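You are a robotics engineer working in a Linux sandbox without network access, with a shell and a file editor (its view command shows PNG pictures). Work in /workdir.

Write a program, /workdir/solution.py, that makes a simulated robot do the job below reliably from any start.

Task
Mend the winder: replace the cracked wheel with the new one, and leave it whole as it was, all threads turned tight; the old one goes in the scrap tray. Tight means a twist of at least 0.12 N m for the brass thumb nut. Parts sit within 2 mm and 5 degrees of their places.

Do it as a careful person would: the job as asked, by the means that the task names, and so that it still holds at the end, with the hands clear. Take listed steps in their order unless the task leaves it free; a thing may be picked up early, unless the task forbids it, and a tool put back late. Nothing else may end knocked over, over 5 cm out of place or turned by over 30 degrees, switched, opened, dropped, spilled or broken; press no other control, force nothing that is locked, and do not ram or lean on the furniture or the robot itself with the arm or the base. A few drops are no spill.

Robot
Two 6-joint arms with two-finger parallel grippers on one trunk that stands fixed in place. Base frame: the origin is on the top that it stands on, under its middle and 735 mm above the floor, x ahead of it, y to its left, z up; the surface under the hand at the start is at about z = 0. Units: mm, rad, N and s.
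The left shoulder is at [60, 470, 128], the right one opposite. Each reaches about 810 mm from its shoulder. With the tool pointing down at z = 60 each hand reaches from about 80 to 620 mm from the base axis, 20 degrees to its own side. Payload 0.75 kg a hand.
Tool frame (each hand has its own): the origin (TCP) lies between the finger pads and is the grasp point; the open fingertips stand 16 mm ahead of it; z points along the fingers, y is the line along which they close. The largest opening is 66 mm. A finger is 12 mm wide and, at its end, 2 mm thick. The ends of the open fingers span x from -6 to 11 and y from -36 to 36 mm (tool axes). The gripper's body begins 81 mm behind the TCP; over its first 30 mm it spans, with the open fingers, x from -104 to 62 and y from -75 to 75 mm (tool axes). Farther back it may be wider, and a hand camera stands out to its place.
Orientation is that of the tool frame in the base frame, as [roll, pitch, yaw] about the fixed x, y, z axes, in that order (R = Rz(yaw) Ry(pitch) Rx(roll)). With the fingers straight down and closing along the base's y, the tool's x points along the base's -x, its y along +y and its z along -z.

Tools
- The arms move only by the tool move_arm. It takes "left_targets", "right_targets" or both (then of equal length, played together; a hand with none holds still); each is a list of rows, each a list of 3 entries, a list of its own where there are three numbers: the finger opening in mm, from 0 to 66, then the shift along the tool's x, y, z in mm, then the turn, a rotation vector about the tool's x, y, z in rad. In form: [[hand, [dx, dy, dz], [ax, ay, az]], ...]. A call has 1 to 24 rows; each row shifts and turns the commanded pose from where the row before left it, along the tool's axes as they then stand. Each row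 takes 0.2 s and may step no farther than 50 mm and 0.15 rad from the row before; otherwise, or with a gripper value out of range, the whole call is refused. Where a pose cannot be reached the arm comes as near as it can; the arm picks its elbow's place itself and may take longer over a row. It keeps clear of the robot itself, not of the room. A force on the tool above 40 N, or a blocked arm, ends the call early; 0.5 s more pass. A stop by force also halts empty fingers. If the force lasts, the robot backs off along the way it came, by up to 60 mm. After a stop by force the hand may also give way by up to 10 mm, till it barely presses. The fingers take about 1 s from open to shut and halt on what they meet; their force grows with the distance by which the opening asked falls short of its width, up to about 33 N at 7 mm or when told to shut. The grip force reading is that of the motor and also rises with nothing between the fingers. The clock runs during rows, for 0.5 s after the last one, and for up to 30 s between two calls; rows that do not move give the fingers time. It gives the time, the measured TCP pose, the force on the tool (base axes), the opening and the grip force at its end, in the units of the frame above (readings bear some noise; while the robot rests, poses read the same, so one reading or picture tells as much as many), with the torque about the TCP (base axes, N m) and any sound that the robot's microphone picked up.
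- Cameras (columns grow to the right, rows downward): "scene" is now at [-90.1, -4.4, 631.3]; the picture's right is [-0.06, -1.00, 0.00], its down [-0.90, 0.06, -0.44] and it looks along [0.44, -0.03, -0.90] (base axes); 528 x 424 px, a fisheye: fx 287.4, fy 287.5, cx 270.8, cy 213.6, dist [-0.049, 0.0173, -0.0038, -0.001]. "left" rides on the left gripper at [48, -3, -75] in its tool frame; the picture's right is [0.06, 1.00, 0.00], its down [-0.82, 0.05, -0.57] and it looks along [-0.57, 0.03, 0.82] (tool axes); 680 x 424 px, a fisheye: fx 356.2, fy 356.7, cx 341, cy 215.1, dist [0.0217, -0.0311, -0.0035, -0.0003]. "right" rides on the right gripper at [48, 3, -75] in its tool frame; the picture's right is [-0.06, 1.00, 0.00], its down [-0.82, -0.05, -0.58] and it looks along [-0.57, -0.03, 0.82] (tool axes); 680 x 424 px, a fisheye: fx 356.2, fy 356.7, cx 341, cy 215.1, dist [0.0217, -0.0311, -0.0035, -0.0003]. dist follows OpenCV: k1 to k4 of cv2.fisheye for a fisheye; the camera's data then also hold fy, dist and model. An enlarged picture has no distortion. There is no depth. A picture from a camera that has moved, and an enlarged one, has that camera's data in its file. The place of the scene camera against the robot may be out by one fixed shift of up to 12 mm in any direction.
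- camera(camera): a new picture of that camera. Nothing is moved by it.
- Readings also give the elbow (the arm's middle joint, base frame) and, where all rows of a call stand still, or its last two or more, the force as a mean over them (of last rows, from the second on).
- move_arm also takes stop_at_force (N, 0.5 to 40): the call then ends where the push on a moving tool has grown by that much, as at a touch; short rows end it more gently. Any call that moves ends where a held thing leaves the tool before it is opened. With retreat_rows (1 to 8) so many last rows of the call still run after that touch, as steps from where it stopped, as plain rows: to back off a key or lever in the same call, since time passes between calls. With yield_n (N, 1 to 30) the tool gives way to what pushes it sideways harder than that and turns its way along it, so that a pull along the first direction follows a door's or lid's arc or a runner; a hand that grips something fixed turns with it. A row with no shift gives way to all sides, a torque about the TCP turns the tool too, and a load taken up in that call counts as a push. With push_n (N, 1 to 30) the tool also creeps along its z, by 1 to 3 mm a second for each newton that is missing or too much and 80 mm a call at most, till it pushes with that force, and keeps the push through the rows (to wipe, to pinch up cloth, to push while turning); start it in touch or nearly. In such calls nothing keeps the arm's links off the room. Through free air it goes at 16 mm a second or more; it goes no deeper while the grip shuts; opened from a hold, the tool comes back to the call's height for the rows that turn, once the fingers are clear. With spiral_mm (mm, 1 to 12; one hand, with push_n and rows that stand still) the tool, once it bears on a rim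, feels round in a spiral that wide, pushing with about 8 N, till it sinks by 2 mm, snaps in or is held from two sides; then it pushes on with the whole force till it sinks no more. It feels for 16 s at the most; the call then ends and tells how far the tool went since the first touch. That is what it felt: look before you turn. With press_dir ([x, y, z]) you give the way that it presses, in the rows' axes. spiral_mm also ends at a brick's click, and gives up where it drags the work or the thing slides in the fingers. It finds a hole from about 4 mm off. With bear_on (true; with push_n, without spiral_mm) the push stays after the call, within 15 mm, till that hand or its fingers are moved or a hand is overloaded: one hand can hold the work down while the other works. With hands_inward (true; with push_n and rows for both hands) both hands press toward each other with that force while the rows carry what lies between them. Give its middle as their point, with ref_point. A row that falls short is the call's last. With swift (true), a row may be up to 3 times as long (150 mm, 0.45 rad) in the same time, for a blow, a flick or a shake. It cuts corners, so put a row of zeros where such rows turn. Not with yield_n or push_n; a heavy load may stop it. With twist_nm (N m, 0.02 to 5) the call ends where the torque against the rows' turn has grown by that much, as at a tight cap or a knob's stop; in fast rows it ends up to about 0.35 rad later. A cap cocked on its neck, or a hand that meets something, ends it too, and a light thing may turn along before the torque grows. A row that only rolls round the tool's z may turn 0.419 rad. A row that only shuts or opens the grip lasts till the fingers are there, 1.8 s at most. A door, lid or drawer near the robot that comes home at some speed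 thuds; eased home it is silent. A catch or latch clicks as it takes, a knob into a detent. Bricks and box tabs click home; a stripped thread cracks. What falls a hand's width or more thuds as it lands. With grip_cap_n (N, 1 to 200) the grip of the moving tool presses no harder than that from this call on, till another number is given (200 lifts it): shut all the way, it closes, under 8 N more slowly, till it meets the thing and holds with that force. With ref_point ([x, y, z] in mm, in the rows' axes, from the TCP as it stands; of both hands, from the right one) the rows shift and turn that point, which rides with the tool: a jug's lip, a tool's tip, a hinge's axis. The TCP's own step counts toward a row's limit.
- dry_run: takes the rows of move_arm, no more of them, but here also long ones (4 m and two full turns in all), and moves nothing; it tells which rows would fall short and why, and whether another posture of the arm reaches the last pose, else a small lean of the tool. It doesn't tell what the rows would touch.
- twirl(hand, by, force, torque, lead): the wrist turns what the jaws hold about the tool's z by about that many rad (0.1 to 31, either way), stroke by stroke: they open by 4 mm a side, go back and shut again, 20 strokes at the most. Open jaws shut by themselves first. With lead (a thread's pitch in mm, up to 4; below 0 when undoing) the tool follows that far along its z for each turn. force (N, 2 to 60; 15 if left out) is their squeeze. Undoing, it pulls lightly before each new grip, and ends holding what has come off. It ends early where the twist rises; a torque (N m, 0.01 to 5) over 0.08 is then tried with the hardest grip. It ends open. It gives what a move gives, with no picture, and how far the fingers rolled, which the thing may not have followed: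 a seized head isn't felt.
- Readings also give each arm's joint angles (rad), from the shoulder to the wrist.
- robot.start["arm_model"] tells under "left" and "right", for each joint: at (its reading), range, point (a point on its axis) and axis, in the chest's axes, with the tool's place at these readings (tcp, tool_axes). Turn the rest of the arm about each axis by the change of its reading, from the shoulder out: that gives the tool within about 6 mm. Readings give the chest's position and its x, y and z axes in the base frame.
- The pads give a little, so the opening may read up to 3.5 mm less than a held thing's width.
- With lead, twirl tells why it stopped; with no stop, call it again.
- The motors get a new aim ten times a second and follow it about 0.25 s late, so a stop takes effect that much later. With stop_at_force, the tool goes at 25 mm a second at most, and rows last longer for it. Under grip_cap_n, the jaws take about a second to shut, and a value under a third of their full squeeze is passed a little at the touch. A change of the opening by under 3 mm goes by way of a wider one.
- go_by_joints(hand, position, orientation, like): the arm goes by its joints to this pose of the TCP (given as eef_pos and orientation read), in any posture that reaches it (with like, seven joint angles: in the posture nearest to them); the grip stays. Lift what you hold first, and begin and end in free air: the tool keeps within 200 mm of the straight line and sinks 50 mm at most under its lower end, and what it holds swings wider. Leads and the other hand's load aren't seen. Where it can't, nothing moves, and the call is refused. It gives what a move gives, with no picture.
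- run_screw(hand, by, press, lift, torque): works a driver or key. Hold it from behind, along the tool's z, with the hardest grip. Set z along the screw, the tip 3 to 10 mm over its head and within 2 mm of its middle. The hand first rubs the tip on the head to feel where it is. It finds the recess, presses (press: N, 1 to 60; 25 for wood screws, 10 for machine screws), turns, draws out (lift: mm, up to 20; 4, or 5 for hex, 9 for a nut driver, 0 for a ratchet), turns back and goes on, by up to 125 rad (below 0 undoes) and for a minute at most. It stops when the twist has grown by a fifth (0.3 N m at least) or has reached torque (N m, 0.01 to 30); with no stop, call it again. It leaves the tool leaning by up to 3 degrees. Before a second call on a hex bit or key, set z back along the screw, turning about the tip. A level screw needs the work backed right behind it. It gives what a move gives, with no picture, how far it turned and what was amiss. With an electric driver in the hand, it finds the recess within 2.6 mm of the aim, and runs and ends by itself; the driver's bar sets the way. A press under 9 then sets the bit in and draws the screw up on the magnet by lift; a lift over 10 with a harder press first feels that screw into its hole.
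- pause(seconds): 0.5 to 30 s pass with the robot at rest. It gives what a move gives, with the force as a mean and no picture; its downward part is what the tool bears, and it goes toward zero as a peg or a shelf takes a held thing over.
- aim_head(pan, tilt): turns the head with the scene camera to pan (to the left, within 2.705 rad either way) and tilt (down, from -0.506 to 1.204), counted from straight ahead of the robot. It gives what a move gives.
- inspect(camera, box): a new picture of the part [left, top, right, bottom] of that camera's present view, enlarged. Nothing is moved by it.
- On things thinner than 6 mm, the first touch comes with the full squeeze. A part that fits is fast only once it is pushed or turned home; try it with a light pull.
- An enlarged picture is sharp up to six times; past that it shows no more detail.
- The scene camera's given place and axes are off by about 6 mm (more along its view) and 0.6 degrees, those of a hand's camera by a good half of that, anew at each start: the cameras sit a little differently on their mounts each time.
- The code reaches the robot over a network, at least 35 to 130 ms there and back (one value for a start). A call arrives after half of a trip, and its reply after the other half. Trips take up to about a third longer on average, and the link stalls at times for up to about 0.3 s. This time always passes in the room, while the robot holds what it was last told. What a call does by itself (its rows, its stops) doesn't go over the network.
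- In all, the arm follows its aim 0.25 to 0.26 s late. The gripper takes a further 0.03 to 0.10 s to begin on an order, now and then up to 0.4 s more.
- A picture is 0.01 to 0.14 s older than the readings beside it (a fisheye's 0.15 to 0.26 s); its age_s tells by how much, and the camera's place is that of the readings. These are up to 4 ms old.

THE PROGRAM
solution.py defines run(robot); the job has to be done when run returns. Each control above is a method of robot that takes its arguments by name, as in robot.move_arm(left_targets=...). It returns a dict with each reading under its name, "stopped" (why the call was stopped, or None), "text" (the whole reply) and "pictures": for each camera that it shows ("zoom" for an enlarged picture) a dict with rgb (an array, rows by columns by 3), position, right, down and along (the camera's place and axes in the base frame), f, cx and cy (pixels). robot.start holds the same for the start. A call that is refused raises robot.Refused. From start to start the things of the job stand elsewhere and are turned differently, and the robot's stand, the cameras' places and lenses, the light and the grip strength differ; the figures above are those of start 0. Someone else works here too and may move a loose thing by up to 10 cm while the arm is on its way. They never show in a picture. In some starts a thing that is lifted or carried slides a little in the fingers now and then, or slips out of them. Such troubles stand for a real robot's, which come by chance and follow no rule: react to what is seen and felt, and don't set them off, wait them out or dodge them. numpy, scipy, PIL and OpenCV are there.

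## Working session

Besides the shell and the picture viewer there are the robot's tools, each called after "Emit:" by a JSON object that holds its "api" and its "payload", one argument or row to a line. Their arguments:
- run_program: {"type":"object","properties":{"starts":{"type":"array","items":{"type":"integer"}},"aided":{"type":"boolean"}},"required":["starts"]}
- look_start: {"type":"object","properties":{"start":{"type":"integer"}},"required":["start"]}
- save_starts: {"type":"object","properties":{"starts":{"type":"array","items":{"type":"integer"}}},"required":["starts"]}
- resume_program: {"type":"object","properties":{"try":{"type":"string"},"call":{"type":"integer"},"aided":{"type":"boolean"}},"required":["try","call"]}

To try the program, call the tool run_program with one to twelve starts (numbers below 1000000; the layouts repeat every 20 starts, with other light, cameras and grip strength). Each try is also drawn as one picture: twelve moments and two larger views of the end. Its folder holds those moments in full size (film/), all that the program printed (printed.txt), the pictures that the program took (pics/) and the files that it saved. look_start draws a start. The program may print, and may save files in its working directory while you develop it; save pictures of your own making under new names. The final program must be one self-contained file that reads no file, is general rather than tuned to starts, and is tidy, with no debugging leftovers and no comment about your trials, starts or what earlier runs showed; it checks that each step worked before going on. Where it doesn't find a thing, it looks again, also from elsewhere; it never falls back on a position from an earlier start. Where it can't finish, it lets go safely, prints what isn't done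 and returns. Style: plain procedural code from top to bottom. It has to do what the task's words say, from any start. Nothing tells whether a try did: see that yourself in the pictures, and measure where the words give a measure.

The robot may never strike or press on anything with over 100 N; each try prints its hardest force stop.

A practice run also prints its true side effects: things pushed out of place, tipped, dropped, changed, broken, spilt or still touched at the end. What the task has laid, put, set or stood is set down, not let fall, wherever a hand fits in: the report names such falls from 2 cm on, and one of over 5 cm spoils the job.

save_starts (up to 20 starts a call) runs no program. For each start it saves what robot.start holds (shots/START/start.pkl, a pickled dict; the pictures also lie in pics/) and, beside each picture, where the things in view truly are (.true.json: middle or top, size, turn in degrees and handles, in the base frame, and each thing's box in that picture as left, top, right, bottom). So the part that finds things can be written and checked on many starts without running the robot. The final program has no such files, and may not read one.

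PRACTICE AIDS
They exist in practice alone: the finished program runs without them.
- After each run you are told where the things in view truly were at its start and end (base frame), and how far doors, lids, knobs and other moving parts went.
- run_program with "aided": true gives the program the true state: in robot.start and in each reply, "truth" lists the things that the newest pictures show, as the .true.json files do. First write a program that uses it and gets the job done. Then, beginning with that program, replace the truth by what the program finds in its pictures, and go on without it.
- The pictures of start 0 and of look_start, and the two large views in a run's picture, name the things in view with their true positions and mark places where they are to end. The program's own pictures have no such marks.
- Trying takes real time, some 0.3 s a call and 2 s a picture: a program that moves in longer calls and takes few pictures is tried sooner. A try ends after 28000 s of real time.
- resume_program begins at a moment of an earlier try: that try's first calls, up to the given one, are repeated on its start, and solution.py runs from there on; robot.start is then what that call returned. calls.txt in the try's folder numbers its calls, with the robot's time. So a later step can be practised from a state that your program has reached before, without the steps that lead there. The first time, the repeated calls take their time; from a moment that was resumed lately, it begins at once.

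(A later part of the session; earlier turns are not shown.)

```bash
cd /workdir && sed -n 1,420p src/d_job.py
```

```text
# ---------------------------------------------------------------- looking

def park(arm):
    """Bring the empty hand up and to its own side, out of the scene camera's way."""
    point = np.array([230.0, 300.0 * arm["sign"], 220.0])
    tool = tool_pose(arm)
    if norm(tool[:3, 3] - point) > 40:
        if tool[2, 3] < CLEAR_HEIGHT:
            move_to(arm, raised(tool, 25), 8.0)
            move_to(arm, raised(tool, CLEAR_HEIGHT + 25 - tool[2, 3]), 25.0)
        arm["grip"] = 66.0
        move_to(arm, frame(point, pointing_down(easy_yaw(arm, point))))
        send(arm, [arm["aim"]])


def travel(arm, goal, height=CLEAR_HEIGHT, stride=30.0):
    """Go up to this height, across and down to the goal."""
    tool = tool_pose(arm)
    if tool[2, 3] < height - 3:
        move_to(arm, raised(tool, height - tool[2, 3]), stride / 2)
    move_to(arm, raised(goal, max(height - goal[2, 3], 0)), stride)
    if goal[2, 3] < height - 3:
        move_to(arm, goal, stride / 2)


def calibrate_mount(arm):
    """Measure the hand camera's place, against another background if need be."""
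    best = 0.4
    for swing in (0.0, 0.8, -1.6):
        roll(arm, swing)
        mount, quality = fit_mount(take_picture(arm["robot"], arm["side"]), arm["mount"], arm["width"])
        log('mount', quality, mount[:3, 3])
        if quality > best:
            arm["mount"], best = mount, quality
        if best > 0.7:
            return


def view_bench(job, pan):
    """An enlarged picture of the bench by the scene camera, with the hands out of the way."""
    for arm in job["arms"]:
        park(arm)
    job["robot"].aim_head(pan=pan, tilt=1.1)
    picture = take_picture(job["robot"], "scene")
    return enlarged(picture, apply(inv(picture["camera"]), BENCH), 150)[0]


def survey(job):
    """Find the winder, the tray and the mat's far end."""
    for pan in PANS:
        picture = view_bench(job, pan)
        camera = picture["camera"]
        winder, score = match(picture, camera, winder_pattern, 125, BENCH, 220, 3.0, np.arange(0, 2 * np.pi, 0.06))
        tray, tray_score = match(picture, camera, tray_pattern, 85, BENCH + UP * TRAY_FLOOR, 360, 3.0,
                                 np.arange(0, np.pi, 0.07))
        bare = cv2.distanceTransform(np.uint8(cv2.medianBlur(picture["blue"], 5) > 0.5), cv2.DIST_L2, 5)
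        rows, columns = np.nonzero(bare > 4)
        mat = on_level(picture, camera, np.c_[columns, rows], MAT_TOP)
        room = bare[rows, columns] * apply(inv(camera), mat)[:, 2] / picture["f"]
        clearing = mat[room >= min(50, room.max(initial=0))]
        mat = mat[norm(mat - winder[:3, 3], axis=1) < 300]
        log('survey', score, tray_score, winder[:2, 3], np.degrees(yaw_of(winder)), tray[:2, 3])
        if score > 0.03 and tray_score > 0.3 and len(mat):
            view = fit_outlines(picture, inv(camera) @ winder, winder_outlines(apply(inv(winder), camera[:3, 3])),
                                [5, 5, 0.01, 1e-4, 1e-4, 0.1], np.zeros(3), (8, 4))[0]
            job.update(bench=picture, winder=camera @ view, tray=tray, mat_end=np.percentile(mat[:, 0], 99) + 10,
                       clearing=[frame([*spot, MAT_TOP]) for spot in 20 * np.unique(np.round(clearing[:, :2] / 20), axis=0)])
            return
    require(False, "the winder and the scrap tray were not both found")


def from_winder(job, points):
    """How far the points lie outside the winder's footprint."""
    x, y, _ = np.moveaxis(apply(inv(job["winder"]), points), -1, 0)
    return outside_box(x, y, BODY_X, BODY_Y)


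def place_on_winder(job, point):
    return frame(apply(job["winder"], point))


def on_spindle(job, place):
    return norm(place[:2, 3] - job["winder"][:2, 3]) < 9 and place[2, 3] < SPINDLE_TIP - 1


def search_picture(job, part, picture, camera):
    """The place on the spindle, on the winder or round it where the picture shows the part, or None."""
    capstan = apply(inv(camera) @ job["winder"], [(*CAPSTAN[:2], z) for z in np.arange(50, CAPSTAN[3], 4)])
    for point, pixel in zip(capstan, to_pixels(picture, capstan)):  # its brass is not the nut's
        cv2.circle(picture["brass"], pixel.astype(int).tolist(), int(9 * picture["f"] / norm(point)), 0, -1)
    regions = ((part["seat"] + 3, lambda at: 1.0 * (norm(at[..., :2] - job["winder"][:2, 3], axis=-1) < 7)),
               (PLATE_TOP + 3, lambda at: 0.85 * (from_winder(job, at) < 0)),
               (MAT_TOP, lambda at: 0.7 * (from_winder(job, at) > 0) * (at[..., 0] < job["mat_end"] + 60)))
    place, score = max((match(picture, camera, part_pattern(part), 37, BENCH + UP * level, 380, 2.0, weight=weight)
                        for level, weight in regions), key=lambda found: found[1])
    log('search', part["name"], score, place[:3, 3])
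    return place if score > part["match"] else None


def look_for(job, part):
    """Roughly where the part is: by the last survey, then with the head turned, then by the hand cameras."""
    for pan in PANS:
        picture = view_bench(job, pan) if pan else job["bench"]
        place = search_picture(job, part, picture, picture["camera"])
        if place is not None:
            return place
    for arm in job["arms"]:
        take_bearings(job, arm)
        for ahead, aside in ((90, 60), (0, 200), (-120, 100)):
            point = job["winder"][:3, 3] + [ahead, aside * arm["sign"], 210]
            travel(arm, frame(point, pointing_down(easy_yaw(arm, point))))
            send(arm, [arm["aim"]])
            place = search_picture(job, part, take_picture(job["robot"], arm["side"]), tool_pose(arm) @ arm["mount"])
            if place is not None:
                park(arm)
                return place
        park(arm)
    require(False, "the %s was not found" % part["name"])


def locate_hand(job, arm, picture, doubt):
    """Correct the hand's pose by the winder in its picture; False if that isn't seen well enough."""
    view = fit_winder(picture, inv(tool_pose(arm) @ arm["mount"]) @ job["winder"], doubt, job["mounted"])
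    if view is not None:
        note_tool_pose(arm, job["winder"] @ inv(view) @ inv(arm["mount"]))
    return view is not None


def take_bearings(job, arm):
    """Look down on the winder, once for each arm, to learn how far its readings are off."""
    point = apply(job["winder"], UP * 170)
    for swing in (0.0, 0.7, -0.7):
        if not arm["located"]:
            travel(arm, frame(point, pointing_down(easy_yaw(arm, point) + swing)))
            send(arm, [arm["aim"]])
            arm["located"] = locate_hand(job, arm, take_picture(job["robot"], arm["side"]), 20.0)
    require(arm["located"], "the %s hand's camera does not show the winder" % arm["side"])


def glance(job, arm):
    """A picture by the hand camera; over the winder it also corrects the hand's pose."""
    picture = take_picture(job["robot"], arm["side"])
    tool = inv(job["winder"]) @ tool_pose(arm)
    if norm(tool[:2, 3]) < 25:
        require(any(locate_hand(job, arm, picture, doubt) for doubt in (6.0, 20.0)), "the winder is not where it was")
    elif outside_box(*tool[:2, 3], BODY_X, BODY_Y) < 0 and tool[2, 3] > 105 and tool[2, 2] < -0.85:
        locate_hand(job, arm, picture, 6.0)
    return picture


def see_part(job, arm, reach=10):
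    """Measure the place of the part that the open hand is at."""
    for _ in range(2):
        picture = glance(job, arm)
        place, arm["upturned"] = fit_part(picture, tool_pose(arm) @ arm["mount"], arm["part"], arm["place"], reach,
                                          [reach / 2] * 3 + [0.15, 0.15, 1e-3])
        log('see', arm["part"]["name"][:3] + '!' * int(arm["upturned"]), np.array(picture["part fit"]), *(() if place is None else (apply(inv(job["winder"]), place[:3, 3]), np.degrees(place[:2, 2]))))
        if place is not None:
            arm["place"] = levelled(place)
            return
    require(False, "the %s is not where it was expected" % arm["part"]["name"])


def see_held(job, arm):
    """Measure how the part sits in the fingers; returns the picture."""
    for _ in range(2):
        require(holds(arm), "the %s has left the fingers" % arm["part"]["name"])
        picture = glance(job, arm)
        held, _ = fit_part(picture, arm["mount"], arm["part"], arm["held"], 10, [4, 1, 4, 0.02, 0.15, 1e-3])
        log('held', np.array(picture["part fit"]), *(() if held is None else (held[:3, 3], np.degrees(held[:2, 2]), 'at', apply(inv(job["winder"]), (tool_pose(arm) @ held)[:3, 3]))))
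        if held is not None:
            arm["held"] = held
            return picture
    require(False, "the %s is not seen in the fingers" % arm["part"]["name"])


def see_tray(job, arm, picture):
    """Check and correct the tray's place by the hand camera."""
    tray, score = match(picture, tool_pose(arm) @ arm["mount"], tray_pattern, 85, job["tray"][:3, 3], 120, 2.0,
                        np.arange(0, np.pi, 0.1))
    log('tray', score, tray[:3, 3] - job["tray"][:3, 3])


# ---------------------------------------------------------------- planning grasps

def grasp_pose(part, place, yaw, lean):
    return place @ frame(UP * PART_HEIGHT / 2, pointing_down(yaw, lean)) @ frame([-part["pad"], 0, -11 - 3 * abs(lean)])


def opening_for(part):
    return 2 * part["radius"] + 14


def hand_points(opening):
    """Points on the fingers, and a little outside the gripper's body and its camera, in the tool's frame."""
    fingers = [(x, side * (opening / 2 + y), FINGER_REACH - h) for h in (0, 7, 14, 22, 32, 42, 52, 65, 80)
               for side in (1, -1) for x in (-1.3 - 0.168 * h, 4, 9.6 + 0.237 * h) for y in (0, 2 + 0.309 * h)]
    body = np.mgrid[-110:68:9j, -80:80:8j, -111:-75:2j].reshape(3, -1).T
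    return np.vstack([fingers, body, [(70, y, -58) for y in (-25, 0, 25)]])


def awkwardness(job, arm, part, tool):
    """How badly the open hand, at this pose, is hemmed in by the things round the part, or is out of reach."""
    points = apply(tool, hand_points(opening_for(part)))
    x, y, z = apply(inv(job["winder"]), points).T
    others = [(0, 0, 26, 70)] if part is NUT else [(0, 0, 4, SPINDLE_TIP), (*NUT_REST[:2], 13, 69)]
    gaps = [(np.hypot(x - px, y - py) - radius)[z < top + 1] for px, py, radius, top in (*POSTS, *others)]
    gaps.append(outside_box(x, y, BODY_X, BODY_Y)[z < BODY_TOP])
    gaps.append(abs(outside_box(*apply(inv(job["tray"]), points).T[:2], TRAY_X, TRAY_Y) + 2)[z < TRAY_RIM + 3] - 2)
    gaps.append(np.hypot(points[:, 0], points[:, 1]) - 45)  # the trunk
    gaps.append((job["mat_end"] + 25 + 0.7 * z - points[:, 0])[z > 50])  # the leaflet that leans behind the mat
    gaps.append(z[z < 0])
    strain = max(overreach(arm, raised(tool, 35)), 0) / 4
    return sum((1 - gap.min(initial=14) / 14) ** 2 for gap in gaps) + strain + abs(tool[2, 1])


def best_yaw(job, arm, part, place, lean):
    """The cost of the best yaw for the hand round the part at this place, and that yaw."""
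    easy, now = easy_yaw(arm, place[:3, 3]), wrist_turn(arm)
    return min((awkwardness(job, arm, part, grasp_pose(part, place, easy + swing, lean)) + 0.05 * abs(swing - now),
                easy + swing) for swing in np.linspace(-1.9, 1.9, 39))


def tipped(part, site, yaw, angle):
    """The part's pose when it rests on its rim at this site, tipped by this angle toward yaw."""
    height = part["radius"] * np.sin(angle) + PART_HEIGHT / 2 * np.cos(angle)
    return backed(frame(site[:3, 3] + UP * height, turn(turn(UP * yaw)[:, 1] * angle)), PART_HEIGHT / 2)


def quarter_turn(part, site, yaw, standing):
    """The hand's lean, and the part's pose before and after, for standing it up or laying it down."""
    angle = 1.4 if part is NUT else np.pi / 2  # the nut stands so low that the hand's camera would meet the mat
    start, end = (np.pi / 2, np.pi / 2 - angle) if standing else (0.0, angle)
    return TURNING_LEAN - min(start, end), tipped(part, site, yaw, start), tipped(part, site, yaw, end)


def plan_turning(job, part, place):
    """The arm, the site on the mat and the yaw that give the most room for turning the part over."""
    options = []
    for arm, site, swing in product(job["arms"], job["clearing"], np.linspace(-0.6, 0.6, 5)):
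        yaw = easy_yaw(arm, site[:3, 3]) + np.pi / 2 + swing
        cost = 0.3 * abs(swing) + norm(site - place) / 500
        for way, standing in ((yaw, False), (yaw - np.pi, True)):
            lean, *poses = quarter_turn(part, site, way, standing)
            cost += sum(awkwardness(job, arm, part, backed(grasp_pose(part, pose, way, lean), distance))
                        for pose in poses for distance in (0, 70))
        options.append((cost, arm, site, yaw))
    cost, arm, site, yaw = min(options, key=lambda option: option[0])
    log('turning', cost, arm['side'], site[:3, 3], np.degrees(yaw), len(options))
    require(cost < 4, "there is no room to turn the %s over" % part["name"])
    return arm, site, yaw


def plan_transfer(job, part, source, target):
    """The arm that best takes the part from the source to the target, with its grasp noted in it."""
    options = []
    for arm in job["arms"]:
        for lean in (0.0,) if part is NUT and on_spindle(job, source) else LEANS:
            (cost, yaw), (end_cost, _) = (best_yaw(job, arm, part, place, lean) for place in (source, target))
            distance = norm(shoulder(arm) - job["winder"][:3, 3])
            options.append((cost + end_cost + abs(lean) + distance / 1000, arm, lean, yaw))
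    cost, arm, lean, yaw = min(options, key=lambda option: option[0])
    log('plan', cost, arm['side'], lean, np.degrees(yaw))
    require(cost < 4, "no hand can get at the %s" % part["name"])
    arm.update(part=part, place=source, lean=lean, yaw=yaw)
    return arm


# ---------------------------------------------------------------- handling

def planned_grasp(arm):
    return grasp_pose(arm["part"], arm["place"], arm["yaw"], arm["lean"])


def holds(arm):
    width = 2 * arm["part"]["radius"]
    return arm["grip"] < width and abs(arm["width"] - width + 1.5) < 4


def held_place(arm):
    return tool_pose(arm) @ arm["held"]


def hover(job, arm):
    """Bring the open hand to some way behind its grasp, and find the part from there."""
    take_bearings(job, arm)
    arm["grip"] = opening_for(arm["part"])
    travel(arm, backed(planned_grasp(arm), max(70, 95 - arm["place"][2, 3])))
    see_part(job, arm, 30)


def come_near(job, arm):
    move_to(arm, backed(planned_grasp(arm), 45), 16.0)
    see_part(job, arm, 12)
    move_to(arm, backed(planned_grasp(arm), 18), 9.0)


def reach_for(job, part, place, target):
    """Bring an open hand that can take the part to the target down to it; returns its arm."""
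    arm = plan_transfer(job, part, place, target)
    hover(job, arm)
    cost, arm["yaw"] = best_yaw(job, arm, part, arm["place"], arm["lean"])
    require(cost < 3, "the fingers have no room round the %s" % part["name"])
    come_near(job, arm)
    arm["refuge"] = target if on_spindle(job, arm["place"]) else arm["place"]
    return arm


def close_in(job, arm):
    """Centre the open fingers on the part and shut them."""
    part = arm["part"]
    for across in (1.0, 0.7):
        see_part(job, arm)
        goal = planned_grasp(arm)
        if on_spindle(job, arm["place"]):  # the fingertips stay clear of the wheel under the nut, and reach below a wheel
            goal = raised(goal, max(NUT["seat"] + 3.5 - arm["place"][2, 3], 0) if part is NUT else -2)
        settle(arm, goal, across, 1.8)
    require(norm(difference(goal, tool_pose(arm))[:3]) < 4, "the fingers did not get round the %s" % part["name"])
    set_grip(arm, 2 * part["radius"] - 10)
    arm["held"] = inv(tool_pose(arm)) @ arm["place"] @ frame(np.zeros(3), turn(UP * arm["yaw"]))
    arm["held"][1, 3] = 0
    require(holds(arm), "the fingers missed the %s" % part["name"])


def lift_out(job, arm):
    """Raise the held part slowly, so that it comes straight off the spindle or out from between other things."""
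    start, level = tool_pose(arm), held_place(arm)[2, 3]
    move_to(arm, raised(start, 9), 4.0)
    see_held(job, arm)
    if held_place(arm)[2, 3] < level + 3:
        move_to(arm, start, 4.0)
        require(False, "the %s does not come up" % arm["part"]["name"])
    if level < THREAD_START:
        move_to(arm, raised(start, 20), 5.0)


def carrying_pose(arm, place):
    return place @ frame(np.zeros(3), turn(UP * arm["yaw"])) @ inv(arm["held"])


def carry_over(job, arm, place):
    """Carry the held part, no higher than the things on the way require, till it is over the place."""
    arm["yaw"] = best_yaw(job, arm, arm["part"], place, arm["lean"])[1]
    way, berth = np.linspace(held_place(arm)[:3, 3], place[:3, 3], 40), arm["part"]["radius"] + 25
    x, y, _ = apply(inv(job["winder"]), way).T
    tops = [top for px, py, radius, top in POSTS if np.hypot(x - px, y - py).min() < radius + berth]
    tops.append(SPINDLE_TIP if from_winder(job, way).min() < berth else TRAY_RIM)
    goal = carrying_pose(arm, raised(place, max(tops) + 11 - place[2, 3]))
    travel(arm, goal, goal[2, 3], 18.0)


def set_down(job, arm, place):
    """Lower the held part till the place below it bears it, and let go."""
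    for height in (25, 10):
        see_held(job, arm)
        move_to(arm, raised(carrying_pose(arm, place), height), 3 + height / 3)
    goal, idle = carrying_pose(arm, place), push_on(arm)
    for height in np.arange(4, -12, -3):
        move_to(arm, raised(goal, height), 3.0)
        if push_on(arm) > idle + 4 or tool_pose(arm)[2, 3] > goal[2, 3] + height + 4:
            break
    set_grip(arm, opening_for(arm["part"]) - 4)
    arm["place"] = place
    move_to(arm, backed(tool_pose(arm), 30), 7.0)


def turn_over(job, arm):
    """Right the upturned part that the hand is at: stand it on its rim, take it from the other side and lay it down."""
    part, place = arm["part"], arm["place"]
    park(arm)
    arm, site, yaw = plan_turning(job, part, place)
    if norm(site - place) > 15 or tilt_of(place) > 0.1:
        carrier = reach_for(job, part, place, site)
        close_in(job, carrier)
        lift_out(job, carrier)
        carry_over(job, carrier, site)
        set_down(job, carrier, site)
        park(carrier)
    for way, standing in ((yaw, False), (yaw - np.pi, True)):
        lean, start, end = quarter_turn(part, site, way, standing)
        arm.update(part=part, place=start, yaw=way, lean=lean, refuge=site)
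        hover(job, arm)
        come_near(job, arm)
        close_in(job, arm)
        lift_out(job, arm)
        set_down(job, arm, end)
        travel(arm, frame(site[:3, 3] + UP * 130, pointing_down(easy_yaw(arm, site[:3, 3]))))
    survey(job)


def fetch(job, part, target):
    """Find the part, see that it lies right side up, and bring a hand down to it; returns its arm."""
    arm = reach_for(job, part, look_for(job, part), target)
    if arm["upturned"]:
        turn_over(job, arm)
        arm = reach_for(job, part, look_for(job, part), target)
    require(not arm["upturned"], "the %s still lies upside down" % part["name"])
    return arm


def put_on_spindle(job, arm, levels):
    """Guide the held part down the spindle through these heights; where it catches, lift it and aim anew."""
    def goal(level, aside=(0, 0)):
        return carrying_pose(arm, place_on_winder(job, [*aside, level]))

    arm["place"] = place_on_winder(job, UP * levels[-1])
    carry_over(job, arm, arm["place"])
    for level, across in ((SPINDLE_TIP + 7, 1.0), (SPINDLE_TIP + 6, 0.5)):
        see_held(job, arm)
        settle(arm, goal(level), across, 3.0)
    for level in levels:
        for aside in ((0, 0), (1, 0), (-1, 0), (0, 1), (0, -1), None):
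            move_to(arm, raised(tool_pose(arm), level - 2 - held_place(arm)[2, 3]), 2.5)
            see_held(job, arm)
            if held_place(arm)[2, 3] < level + 2:
                break
            require(aside, "the %s does not go down the spindle" % arm["part"]["name"])
            settle(arm, goal(held_place(arm)[2, 3] + 4, aside), 0.5, 2.5)
    set_grip(arm, opening_for(arm["part"]) - 2)
```

```bash
cd /workdir && sed -n 421,900p src/d_job.py; cat dev/dbg.py dev/mk.sh
```

```text
def let_go(job, arm):
    """After a setback, put down what the hand still holds, unless the spindle bears it, and open the fingers."""
    if arm["part"] and arm["grip"] < 2 * arm["part"]["radius"]:
        try:
            if holds(arm) and not on_spindle(job, held_place(arm)):
                carry_over(job, arm, arm["refuge"])
                move_to(arm, raised(carrying_pose(arm, arm["refuge"]), 1), 6.0)
        finally:
            set_grip(arm, opening_for(arm["part"]) - 4)


# ---------------------------------------------------------------- the nut's thread

def grip_for_stroke(job, arm, swing):
    """Turn the open hand back to this swing of the wrist and grip the nut anew."""
    require(arm["lean"] == 0, "the hand is not upright over the nut")
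    set_grip(arm, opening_for(NUT))
    roll(arm, swing - wrist_turn(arm))
    arm["yaw"] = easy_yaw(arm, arm["place"][:3, 3]) + swing
    close_in(job, arm)


def unscrew(job, arm):
    """Undo the nut stroke by stroke till a small lift shows that it is free."""
    for count in range(1, 14):
        grip_for_stroke(job, arm, -SWING)
        if count == 1:
            roll(arm, 0.5, 0.1)
        roll(arm, SWING - wrist_turn(arm))
        if count * 2 * SWING > (THREAD_START - NUT["seat"]) * 2 * np.pi or arm["place"][2, 3] > THREAD_START:
            move_to(arm, raised(tool_pose(arm), 5), 3.0)
            see_held(job, arm)
            if held_place(arm)[2, 3] > THREAD_START + 2:
                return
    require(False, "the nut does not come off")


def screw_home(job, arm):
    """Turn the nut down stroke by stroke till it is seated and tight."""
    for _ in range(14):
        grip_for_stroke(job, arm, SWING)
        low = arm["place"][2, 3] < NUT["seat"] + 2.2
        twist = 0
        if roll(arm, -SWING - wrist_turn(arm), 0.1 if low else 0.4, twist_nm=TWIST_LEAST):
            job["idle twists"].append(twist_on(arm))
        elif low:
            for _ in range(7):
                send(arm, [arm["aim"]] * 4)
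                twist = max(twist, twist_on(arm) - np.median(job["idle twists"]))
                log('twist', twist)
                if twist > TWIST_WANTED:
                    break
                roll(arm, -0.05)
        if twist > TWIST_LEAST:
            set_grip(arm, opening_for(NUT))
            see_part(job, arm)
            if arm["place"][2, 3] < NUT["seat"] + 1.2:
                return
    require(False, "the nut does not come tight on its seat")


# ---------------------------------------------------------------- the job

def put_nut_aside(job):
    rest = place_on_winder(job, NUT_REST)
    arm = fetch(job, NUT, rest)
    if on_spindle(job, arm["place"]):
        unscrew(job, arm)
    else:
        close_in(job, arm)
    lift_out(job, arm)
    carry_over(job, arm, rest)
    set_down(job, arm, rest)
    see_part(job, arm)


def in_tray(job, place):
    x, y, _ = apply(inv(job["tray"]), place[:3, 3])
    return outside_box(x, y, TRAY_X, TRAY_Y) < 2 - OLD_WHEEL["radius"]


def scrap_old_wheel(job):
    place = look_for(job, OLD_WHEEL)
    if not in_tray(job, place):
        arm = reach_for(job, OLD_WHEEL, place, job["tray"])
        close_in(job, arm)
        job["mounted"] = None
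        lift_out(job, arm)
        carry_over(job, arm, job["tray"])
        see_tray(job, arm, glance(job, arm))
        set_down(job, arm, job["tray"])
        survey(job)
        require(in_tray(job, look_for(job, OLD_WHEEL)), "the cracked wheel is not in the tray")


def fit_new_wheel(job):
    arm = fetch(job, NEW_WHEEL, place_on_winder(job, UP * NEW_WHEEL["seat"]))
    if not seated(job, arm):
        close_in(job, arm)
        lift_out(job, arm)
        put_on_spindle(job, arm, (80.0, 70.0, NEW_WHEEL["seat"]))
        set_grip(arm, opening_for(NEW_WHEEL) - 2)
        see_part(job, arm)
        require(seated(job, arm), "the new wheel is not on its seat")
    job["mounted"] = NEW_WHEEL


def seated(job, arm):
    place = arm["place"]
    return on_spindle(job, place) and place[2, 3] < arm["part"]["seat"] + 2 and tilt_of(place) < 0.08


def put_nut_on(job):
    start = place_on_winder(job, UP * THREAD_START)
    arm = fetch(job, NUT, start)
    if not on_spindle(job, arm["place"]):
        close_in(job, arm)
        lift_out(job, arm)
        put_on_spindle(job, arm, (THREAD_START,))
        if arm["lean"]:
            survey(job)
            arm = fetch(job, NUT, start)
    checkpoint(job, 'nut on ' + arm["side"])
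    screw_home(job, arm)
    undo_test(job, arm)


def attempt(job, step):
    """Try the step, and after a setback let go, look anew and try again; True once it has worked."""
    for _ in range(ATTEMPTS):
        try:
            for arm in job["arms"]:
                let_go(job, arm)
            checkpoint(job, 'STEP ' + step.__name__)
            survey(job)
            step(job)
            return True
        except (RuntimeError, job["robot"].Refused) as trouble:
            print("Setback:", trouble)
            log('SETBACK', trouble)
    return False


def run(robot):
    job = {"robot": robot, "arms": [make_arm(robot, side) for side in ("left", "right")], "mounted": OLD_WHEEL,
           "idle twists": []}
    for arm in job["arms"]:
        park(arm)
        calibrate_mount(arm)
    for step in (put_nut_aside, scrap_old_wheel, fit_new_wheel, put_nut_on):
        if not attempt(job, step):
            print("Not done:", step.__name__)
            break
    for arm in job["arms"]:
        let_go(job, arm)
        park(arm)

# ======== development layer
import pickle as _pk, time as _time, traceback as _tb
np.set_printoptions(precision=2,suppress=True,linewidth=200)
_SEEN={};_LOG=[];_TXT=[];_N=[0]
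def log(*a):
    _TXT.append(' '.join(('%.2f'%x if isinstance(x,(float,np.floating)) else str(x)) for x in a))
class _Spy:
    def __init__(s,r): s._r=r;s.start=r.start;s.Refused=r.Refused;s.last=r.start
    def __getattr__(s,n):
        f=getattr(s._r,n)
        def g(**k):
            _N[0]+=1
            r=f(**k)
            if 'truth' in r: s.truth={t['name']:t for t in r['truth']}
            if n in('camera','inspect'):
                p=dict(list(r['pictures'].values())[0]);p.pop('rgb')
                _LOG.append(dict(n=_N[0],cam=k['camera'],zoom=n=='inspect',pic=p,read={a:b for a,b in s.last.items() if a not in('pictures','text')},truth=r.get('truth')))
                ch=[]
                for t in r.get('truth') or []:
                    if 'centre' in t and t['name'].split()[0] in('bench','new','brass','cracked','scrap'):
                        v=(*[int(x) for x in t['centre']],int(t['yaw']),t['tilt'])
                        if _SEEN.get(t['name'])!=v: _SEEN[t['name']]=v;ch.append('%s%s'%(t['name'].split()[0],v))
                log('  #%d'%_N[0],n[:3],k['camera'],*ch)
            elif 'time_s' in r:
                s.last=r
                h=k.get('hand') or ('left' if 'left_targets' in k else 'right')
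                o={a:b for a,b in k.items() if not a.endswith('targets')}
                ex={a:b for a,b in r.items() if not (a.startswith(('left_','right_','chest','head','left joints','right joints')) or a in('stopped','text','time_s','truth','pictures'))}
                t=k.get(h+'_targets')
                log('  #%d'%_N[0],r['time_s'],n if n!='move_arm' else '%dr g%.0f %s'%(len(t),t[-1][0],np.sum([x[1] for x in t],0).round(1)),h[0].upper(),o or '',r[h+'_eef_pos'],'F',r[h+'_contact_force'],'Tz',r[h+'_wrist_torque'][2],'w',r[h+'_gripper_width'],r[h+'_grip_force'],(r['stopped'] or '')[11:70],{a:b for a,b in ex.items() if 'stop' not in a} or '')
            return r
        return g
_JL=[]
_mj=move_joints
def move_joints(arm,change,*a,**k):
    q=arm['angles'];aim=arm['aim'];w=arm['windup']
    r=_mj(arm,change,*a,**k)
    _JL.append(dict(n=_N[0],side=arm['side'],q0=q,q1=arm['angles'],change=change,aim0=aim,aim1=arm['aim'],w=w,F=arm['reply'][arm['side']+'_contact_force']))
    return r
_fw=fit_winder
def fit_winder(p,*a):
    v=_fw(p,*a);_SEEN['fit']=p['fit'];return v
_lh=locate_hand
def locate_hand(job,arm,*a):
    before=tool_pose(arm);p=_lh(job,arm,*a);T=inv(job['winder'])@tool_pose(arm)
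    log('   loc' if p else '   LOC FAIL',_SEEN['fit'][0],'%.1f/%.0f'%(_SEEN['fit'][1][:3].max(),1e3*_SEEN['fit'][1][3:5].max()),'tcp',T[:3,3].round(1),'tilt',np.degrees(T[:2,2]).round(1),'yaw %.0f'%np.degrees(yaw_of(T)),'jump',difference(tool_pose(arm),before)[:3].round(1))
    return p
def checkpoint(job,tag):
    def strip(d): return {k:v for k,v in d.items() if k not in('robot','scene','bench','reply')}
    j=strip(job);j['n']=_N[0];j['arms']=[strip(a) for a in job['arms']]
    _pk.dump(j,open('state%d.pkl'%_N[0],'wb'));log('CHECKPOINT',_N[0],tag)
def undo_test(job,arm):
    if _UNDO:
        close_in(job,arm);log('UNDO TEST');T=[]
        for _ in range(12): roll(arm,0.04);send(arm,[arm['aim']]*3);T.append(twist_on(arm))
        print('undo',T)
_UNDO=False
_run=run
def run(robot):
    try: _run(_Spy(robot))
    except BaseException:
        log(_tb.format_exc());print("CRASH",_tb.format_exc().splitlines()[-1])
    finally:
        _pk.dump((robot.start.get('arm_model'),_JL),open('joints.pkl','wb'));_pk.dump(_LOG,open('log.pkl','wb'));open('log.txt','w').write('\n'.join(_TXT)+'\n')
#!/bin/bash
cd /workdir; cat src/[a-d]_*.py "$@" dev/dbg.py > solution.py; python -m py_compile solution.py && rm -rf __pycache__; date
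```

```bash
cd /workdir && cat dev/lg.sh dev/ev.sh dev/before.sh dev/off.py dev/pv.py; ls; ls runs 2>/dev/null | tail -30
```

```text
#!/bin/bash
# lg.sh RUN FROM_PATTERN COUNT
awk -v p="$2" 'f||$0~p{f=1;print}' /workdir/runs/$1/log.txt | grep -v "\(cam\|ins\) \(left\|right\|scene\)$" | sed 's/  */ /g; s/\[ /[/g; s/ \]/]/g; s/,//g' | cut -c1-${4:-140} | head -$3
#!/bin/bash
# ev.sh RUN FROM TO [extra grep] : key events
awk -v p="$2" -v q="$3" '$0~p{f=1} f&&q!=""&&$0~q{print;exit} f' /workdir/runs/$1/log.txt | grep "STEP\|SETB\|plan\|turning\|search\|tray \|held thing\|passed\|${4:-XXX}" | sed 's/  */ /g; s/,//g; s/\[ /[/g; s/ \]/]/g' | cut -c1-${5:-110}
#!/bin/bash
# before.sh RUN PATTERN COUNT [width]: log lines before the first match
awk -v p="$2" '{print} $0~p{exit}' /workdir/runs/$1/log.txt | grep -v "\(cam\|ins\) \(left\|right\|scene\)$" | sed 's/  */ /g; s/\[ /[/g; s/ \]/]/g; s/,//g; s/ Tz .* w / w /; s/ jump.*//' | cut -c1-${4:-110} | tail -$3
import sys,json,pickle,time,os,glob
os.system('cat /workdir/src/[a-d]_*.py > /tmp/core.py')
sys.path[:0]=['/tmp','/workdir/dev']
import core
from core import *
core.log=lambda *a:None
from pv import load,pic
from mont import mont
np.set_printoptions(precision=2,suppress=True,linewidth=200)
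def overlay(p,view,outlines,reach=None,box=None,k=2):
    im=cv2.resize(p['rgb'],None,fx=k,fy=k,interpolation=cv2.INTER_CUBIC)
    f=lambda u:tuple(int(round(v)) for v in (u+.5)*k-.5)
    U=[]
    for o in outlines:
        for u in to_pixels(p,apply(view,o[0])): cv2.circle(im,f(u),1,(0,255,0),-1);U.append(u)
        if reach:
            e,n,ok=find_edges(p,view,o,reach)
            for u in e[ok]: cv2.circle(im,f(u),1,(255,0,255),-1)
    if box:
        c=(np.mean(U,0)*k).astype(int);im=cv2.getRectSubPix(im,(2*box*k,2*box*k),tuple(map(float,c)))
    return im
def readpose(l):
    r=l['read'];s=l['cam']
    return frame(r[s+'_eef_pos'],Rotation.from_euler('xyz',r[s+'_orientation']).as_matrix())
def truthW(l,L):
    T={}
    for k in L:
        if k<=l['n']: T.update({t['name']:t for t in L[k]['truth'] or []})
    w=T['bench winder'];R=turn(UP*np.radians(w['yaw']))
    return frame(np.array([*w['centre'][:2],0])-R@[5,8,0],R),T
def camW(l,L):
    """prepared picture and camera pose in the winder's frame"""
    p=prepared(pic(l));W,T=truthW(l,L)
    v=fit_winder(p,inv(p['camera'])@W,20)
    if v is not None: v=fit_winder(p,v,6)
    return p,(None if v is None else inv(v)),W,T
class Replay:
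    def __init__(s,l): s.l=l
    def inspect(s,**k): return {'pictures':{'zoom':pic(s.l)}}
import sys,glob,pickle,os,numpy as np,cv2
sys.path.insert(0,'/workdir/dev')
from mont import mont
from PIL import Image
def load(run):
    run=glob.glob(f'/workdir/runs/{run}*')[0] if not os.path.isdir(f'/workdir/runs/{run}') else f'/workdir/runs/{run}'
    L=pickle.load(open(run+'/log.pkl','rb'))
    fs=sorted(glob.glob(run+'/pics/*.png'),key=lambda f:int(os.path.basename(f).split('_')[0]))
    fs=fs[len(fs)-len(L):]
    for l,f in zip(L,fs): l['file']=f
    return {l['n']:l for l in L}
def pic(l):
    p=dict(l['pic']);p['rgb']=np.array(Image.open(l['file']).convert('RGB'));return p
if __name__=='__main__':
    L=load(sys.argv[1]);ims=[]
    for n in sys.argv[4:]:
        im=pic(L[int(n)])['rgb'].copy();cv2.putText(im,n,(4,18),0,.6,(255,255,0),2);ims.append(im)
    mont(ims,'/workdir/pics/a.png',int(sys.argv[2]),int(sys.argv[3]))
dev
old
pics
runs
shots
solution.py
src
start0
011_start5
012_start16
012_start3
012_start5
013_start0
013_start10
013_start14
013_start16
013_start19
013_start5
014_start10
014_start16
014_start19
014_start2
014_start7
014_start8
015_start16
015_start19
015_start2
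015_start8
016_start16
016_start5
017_start11
017_start12
017_start13
017_start18
017_start3
017_start4
017_start6
017_start9
```

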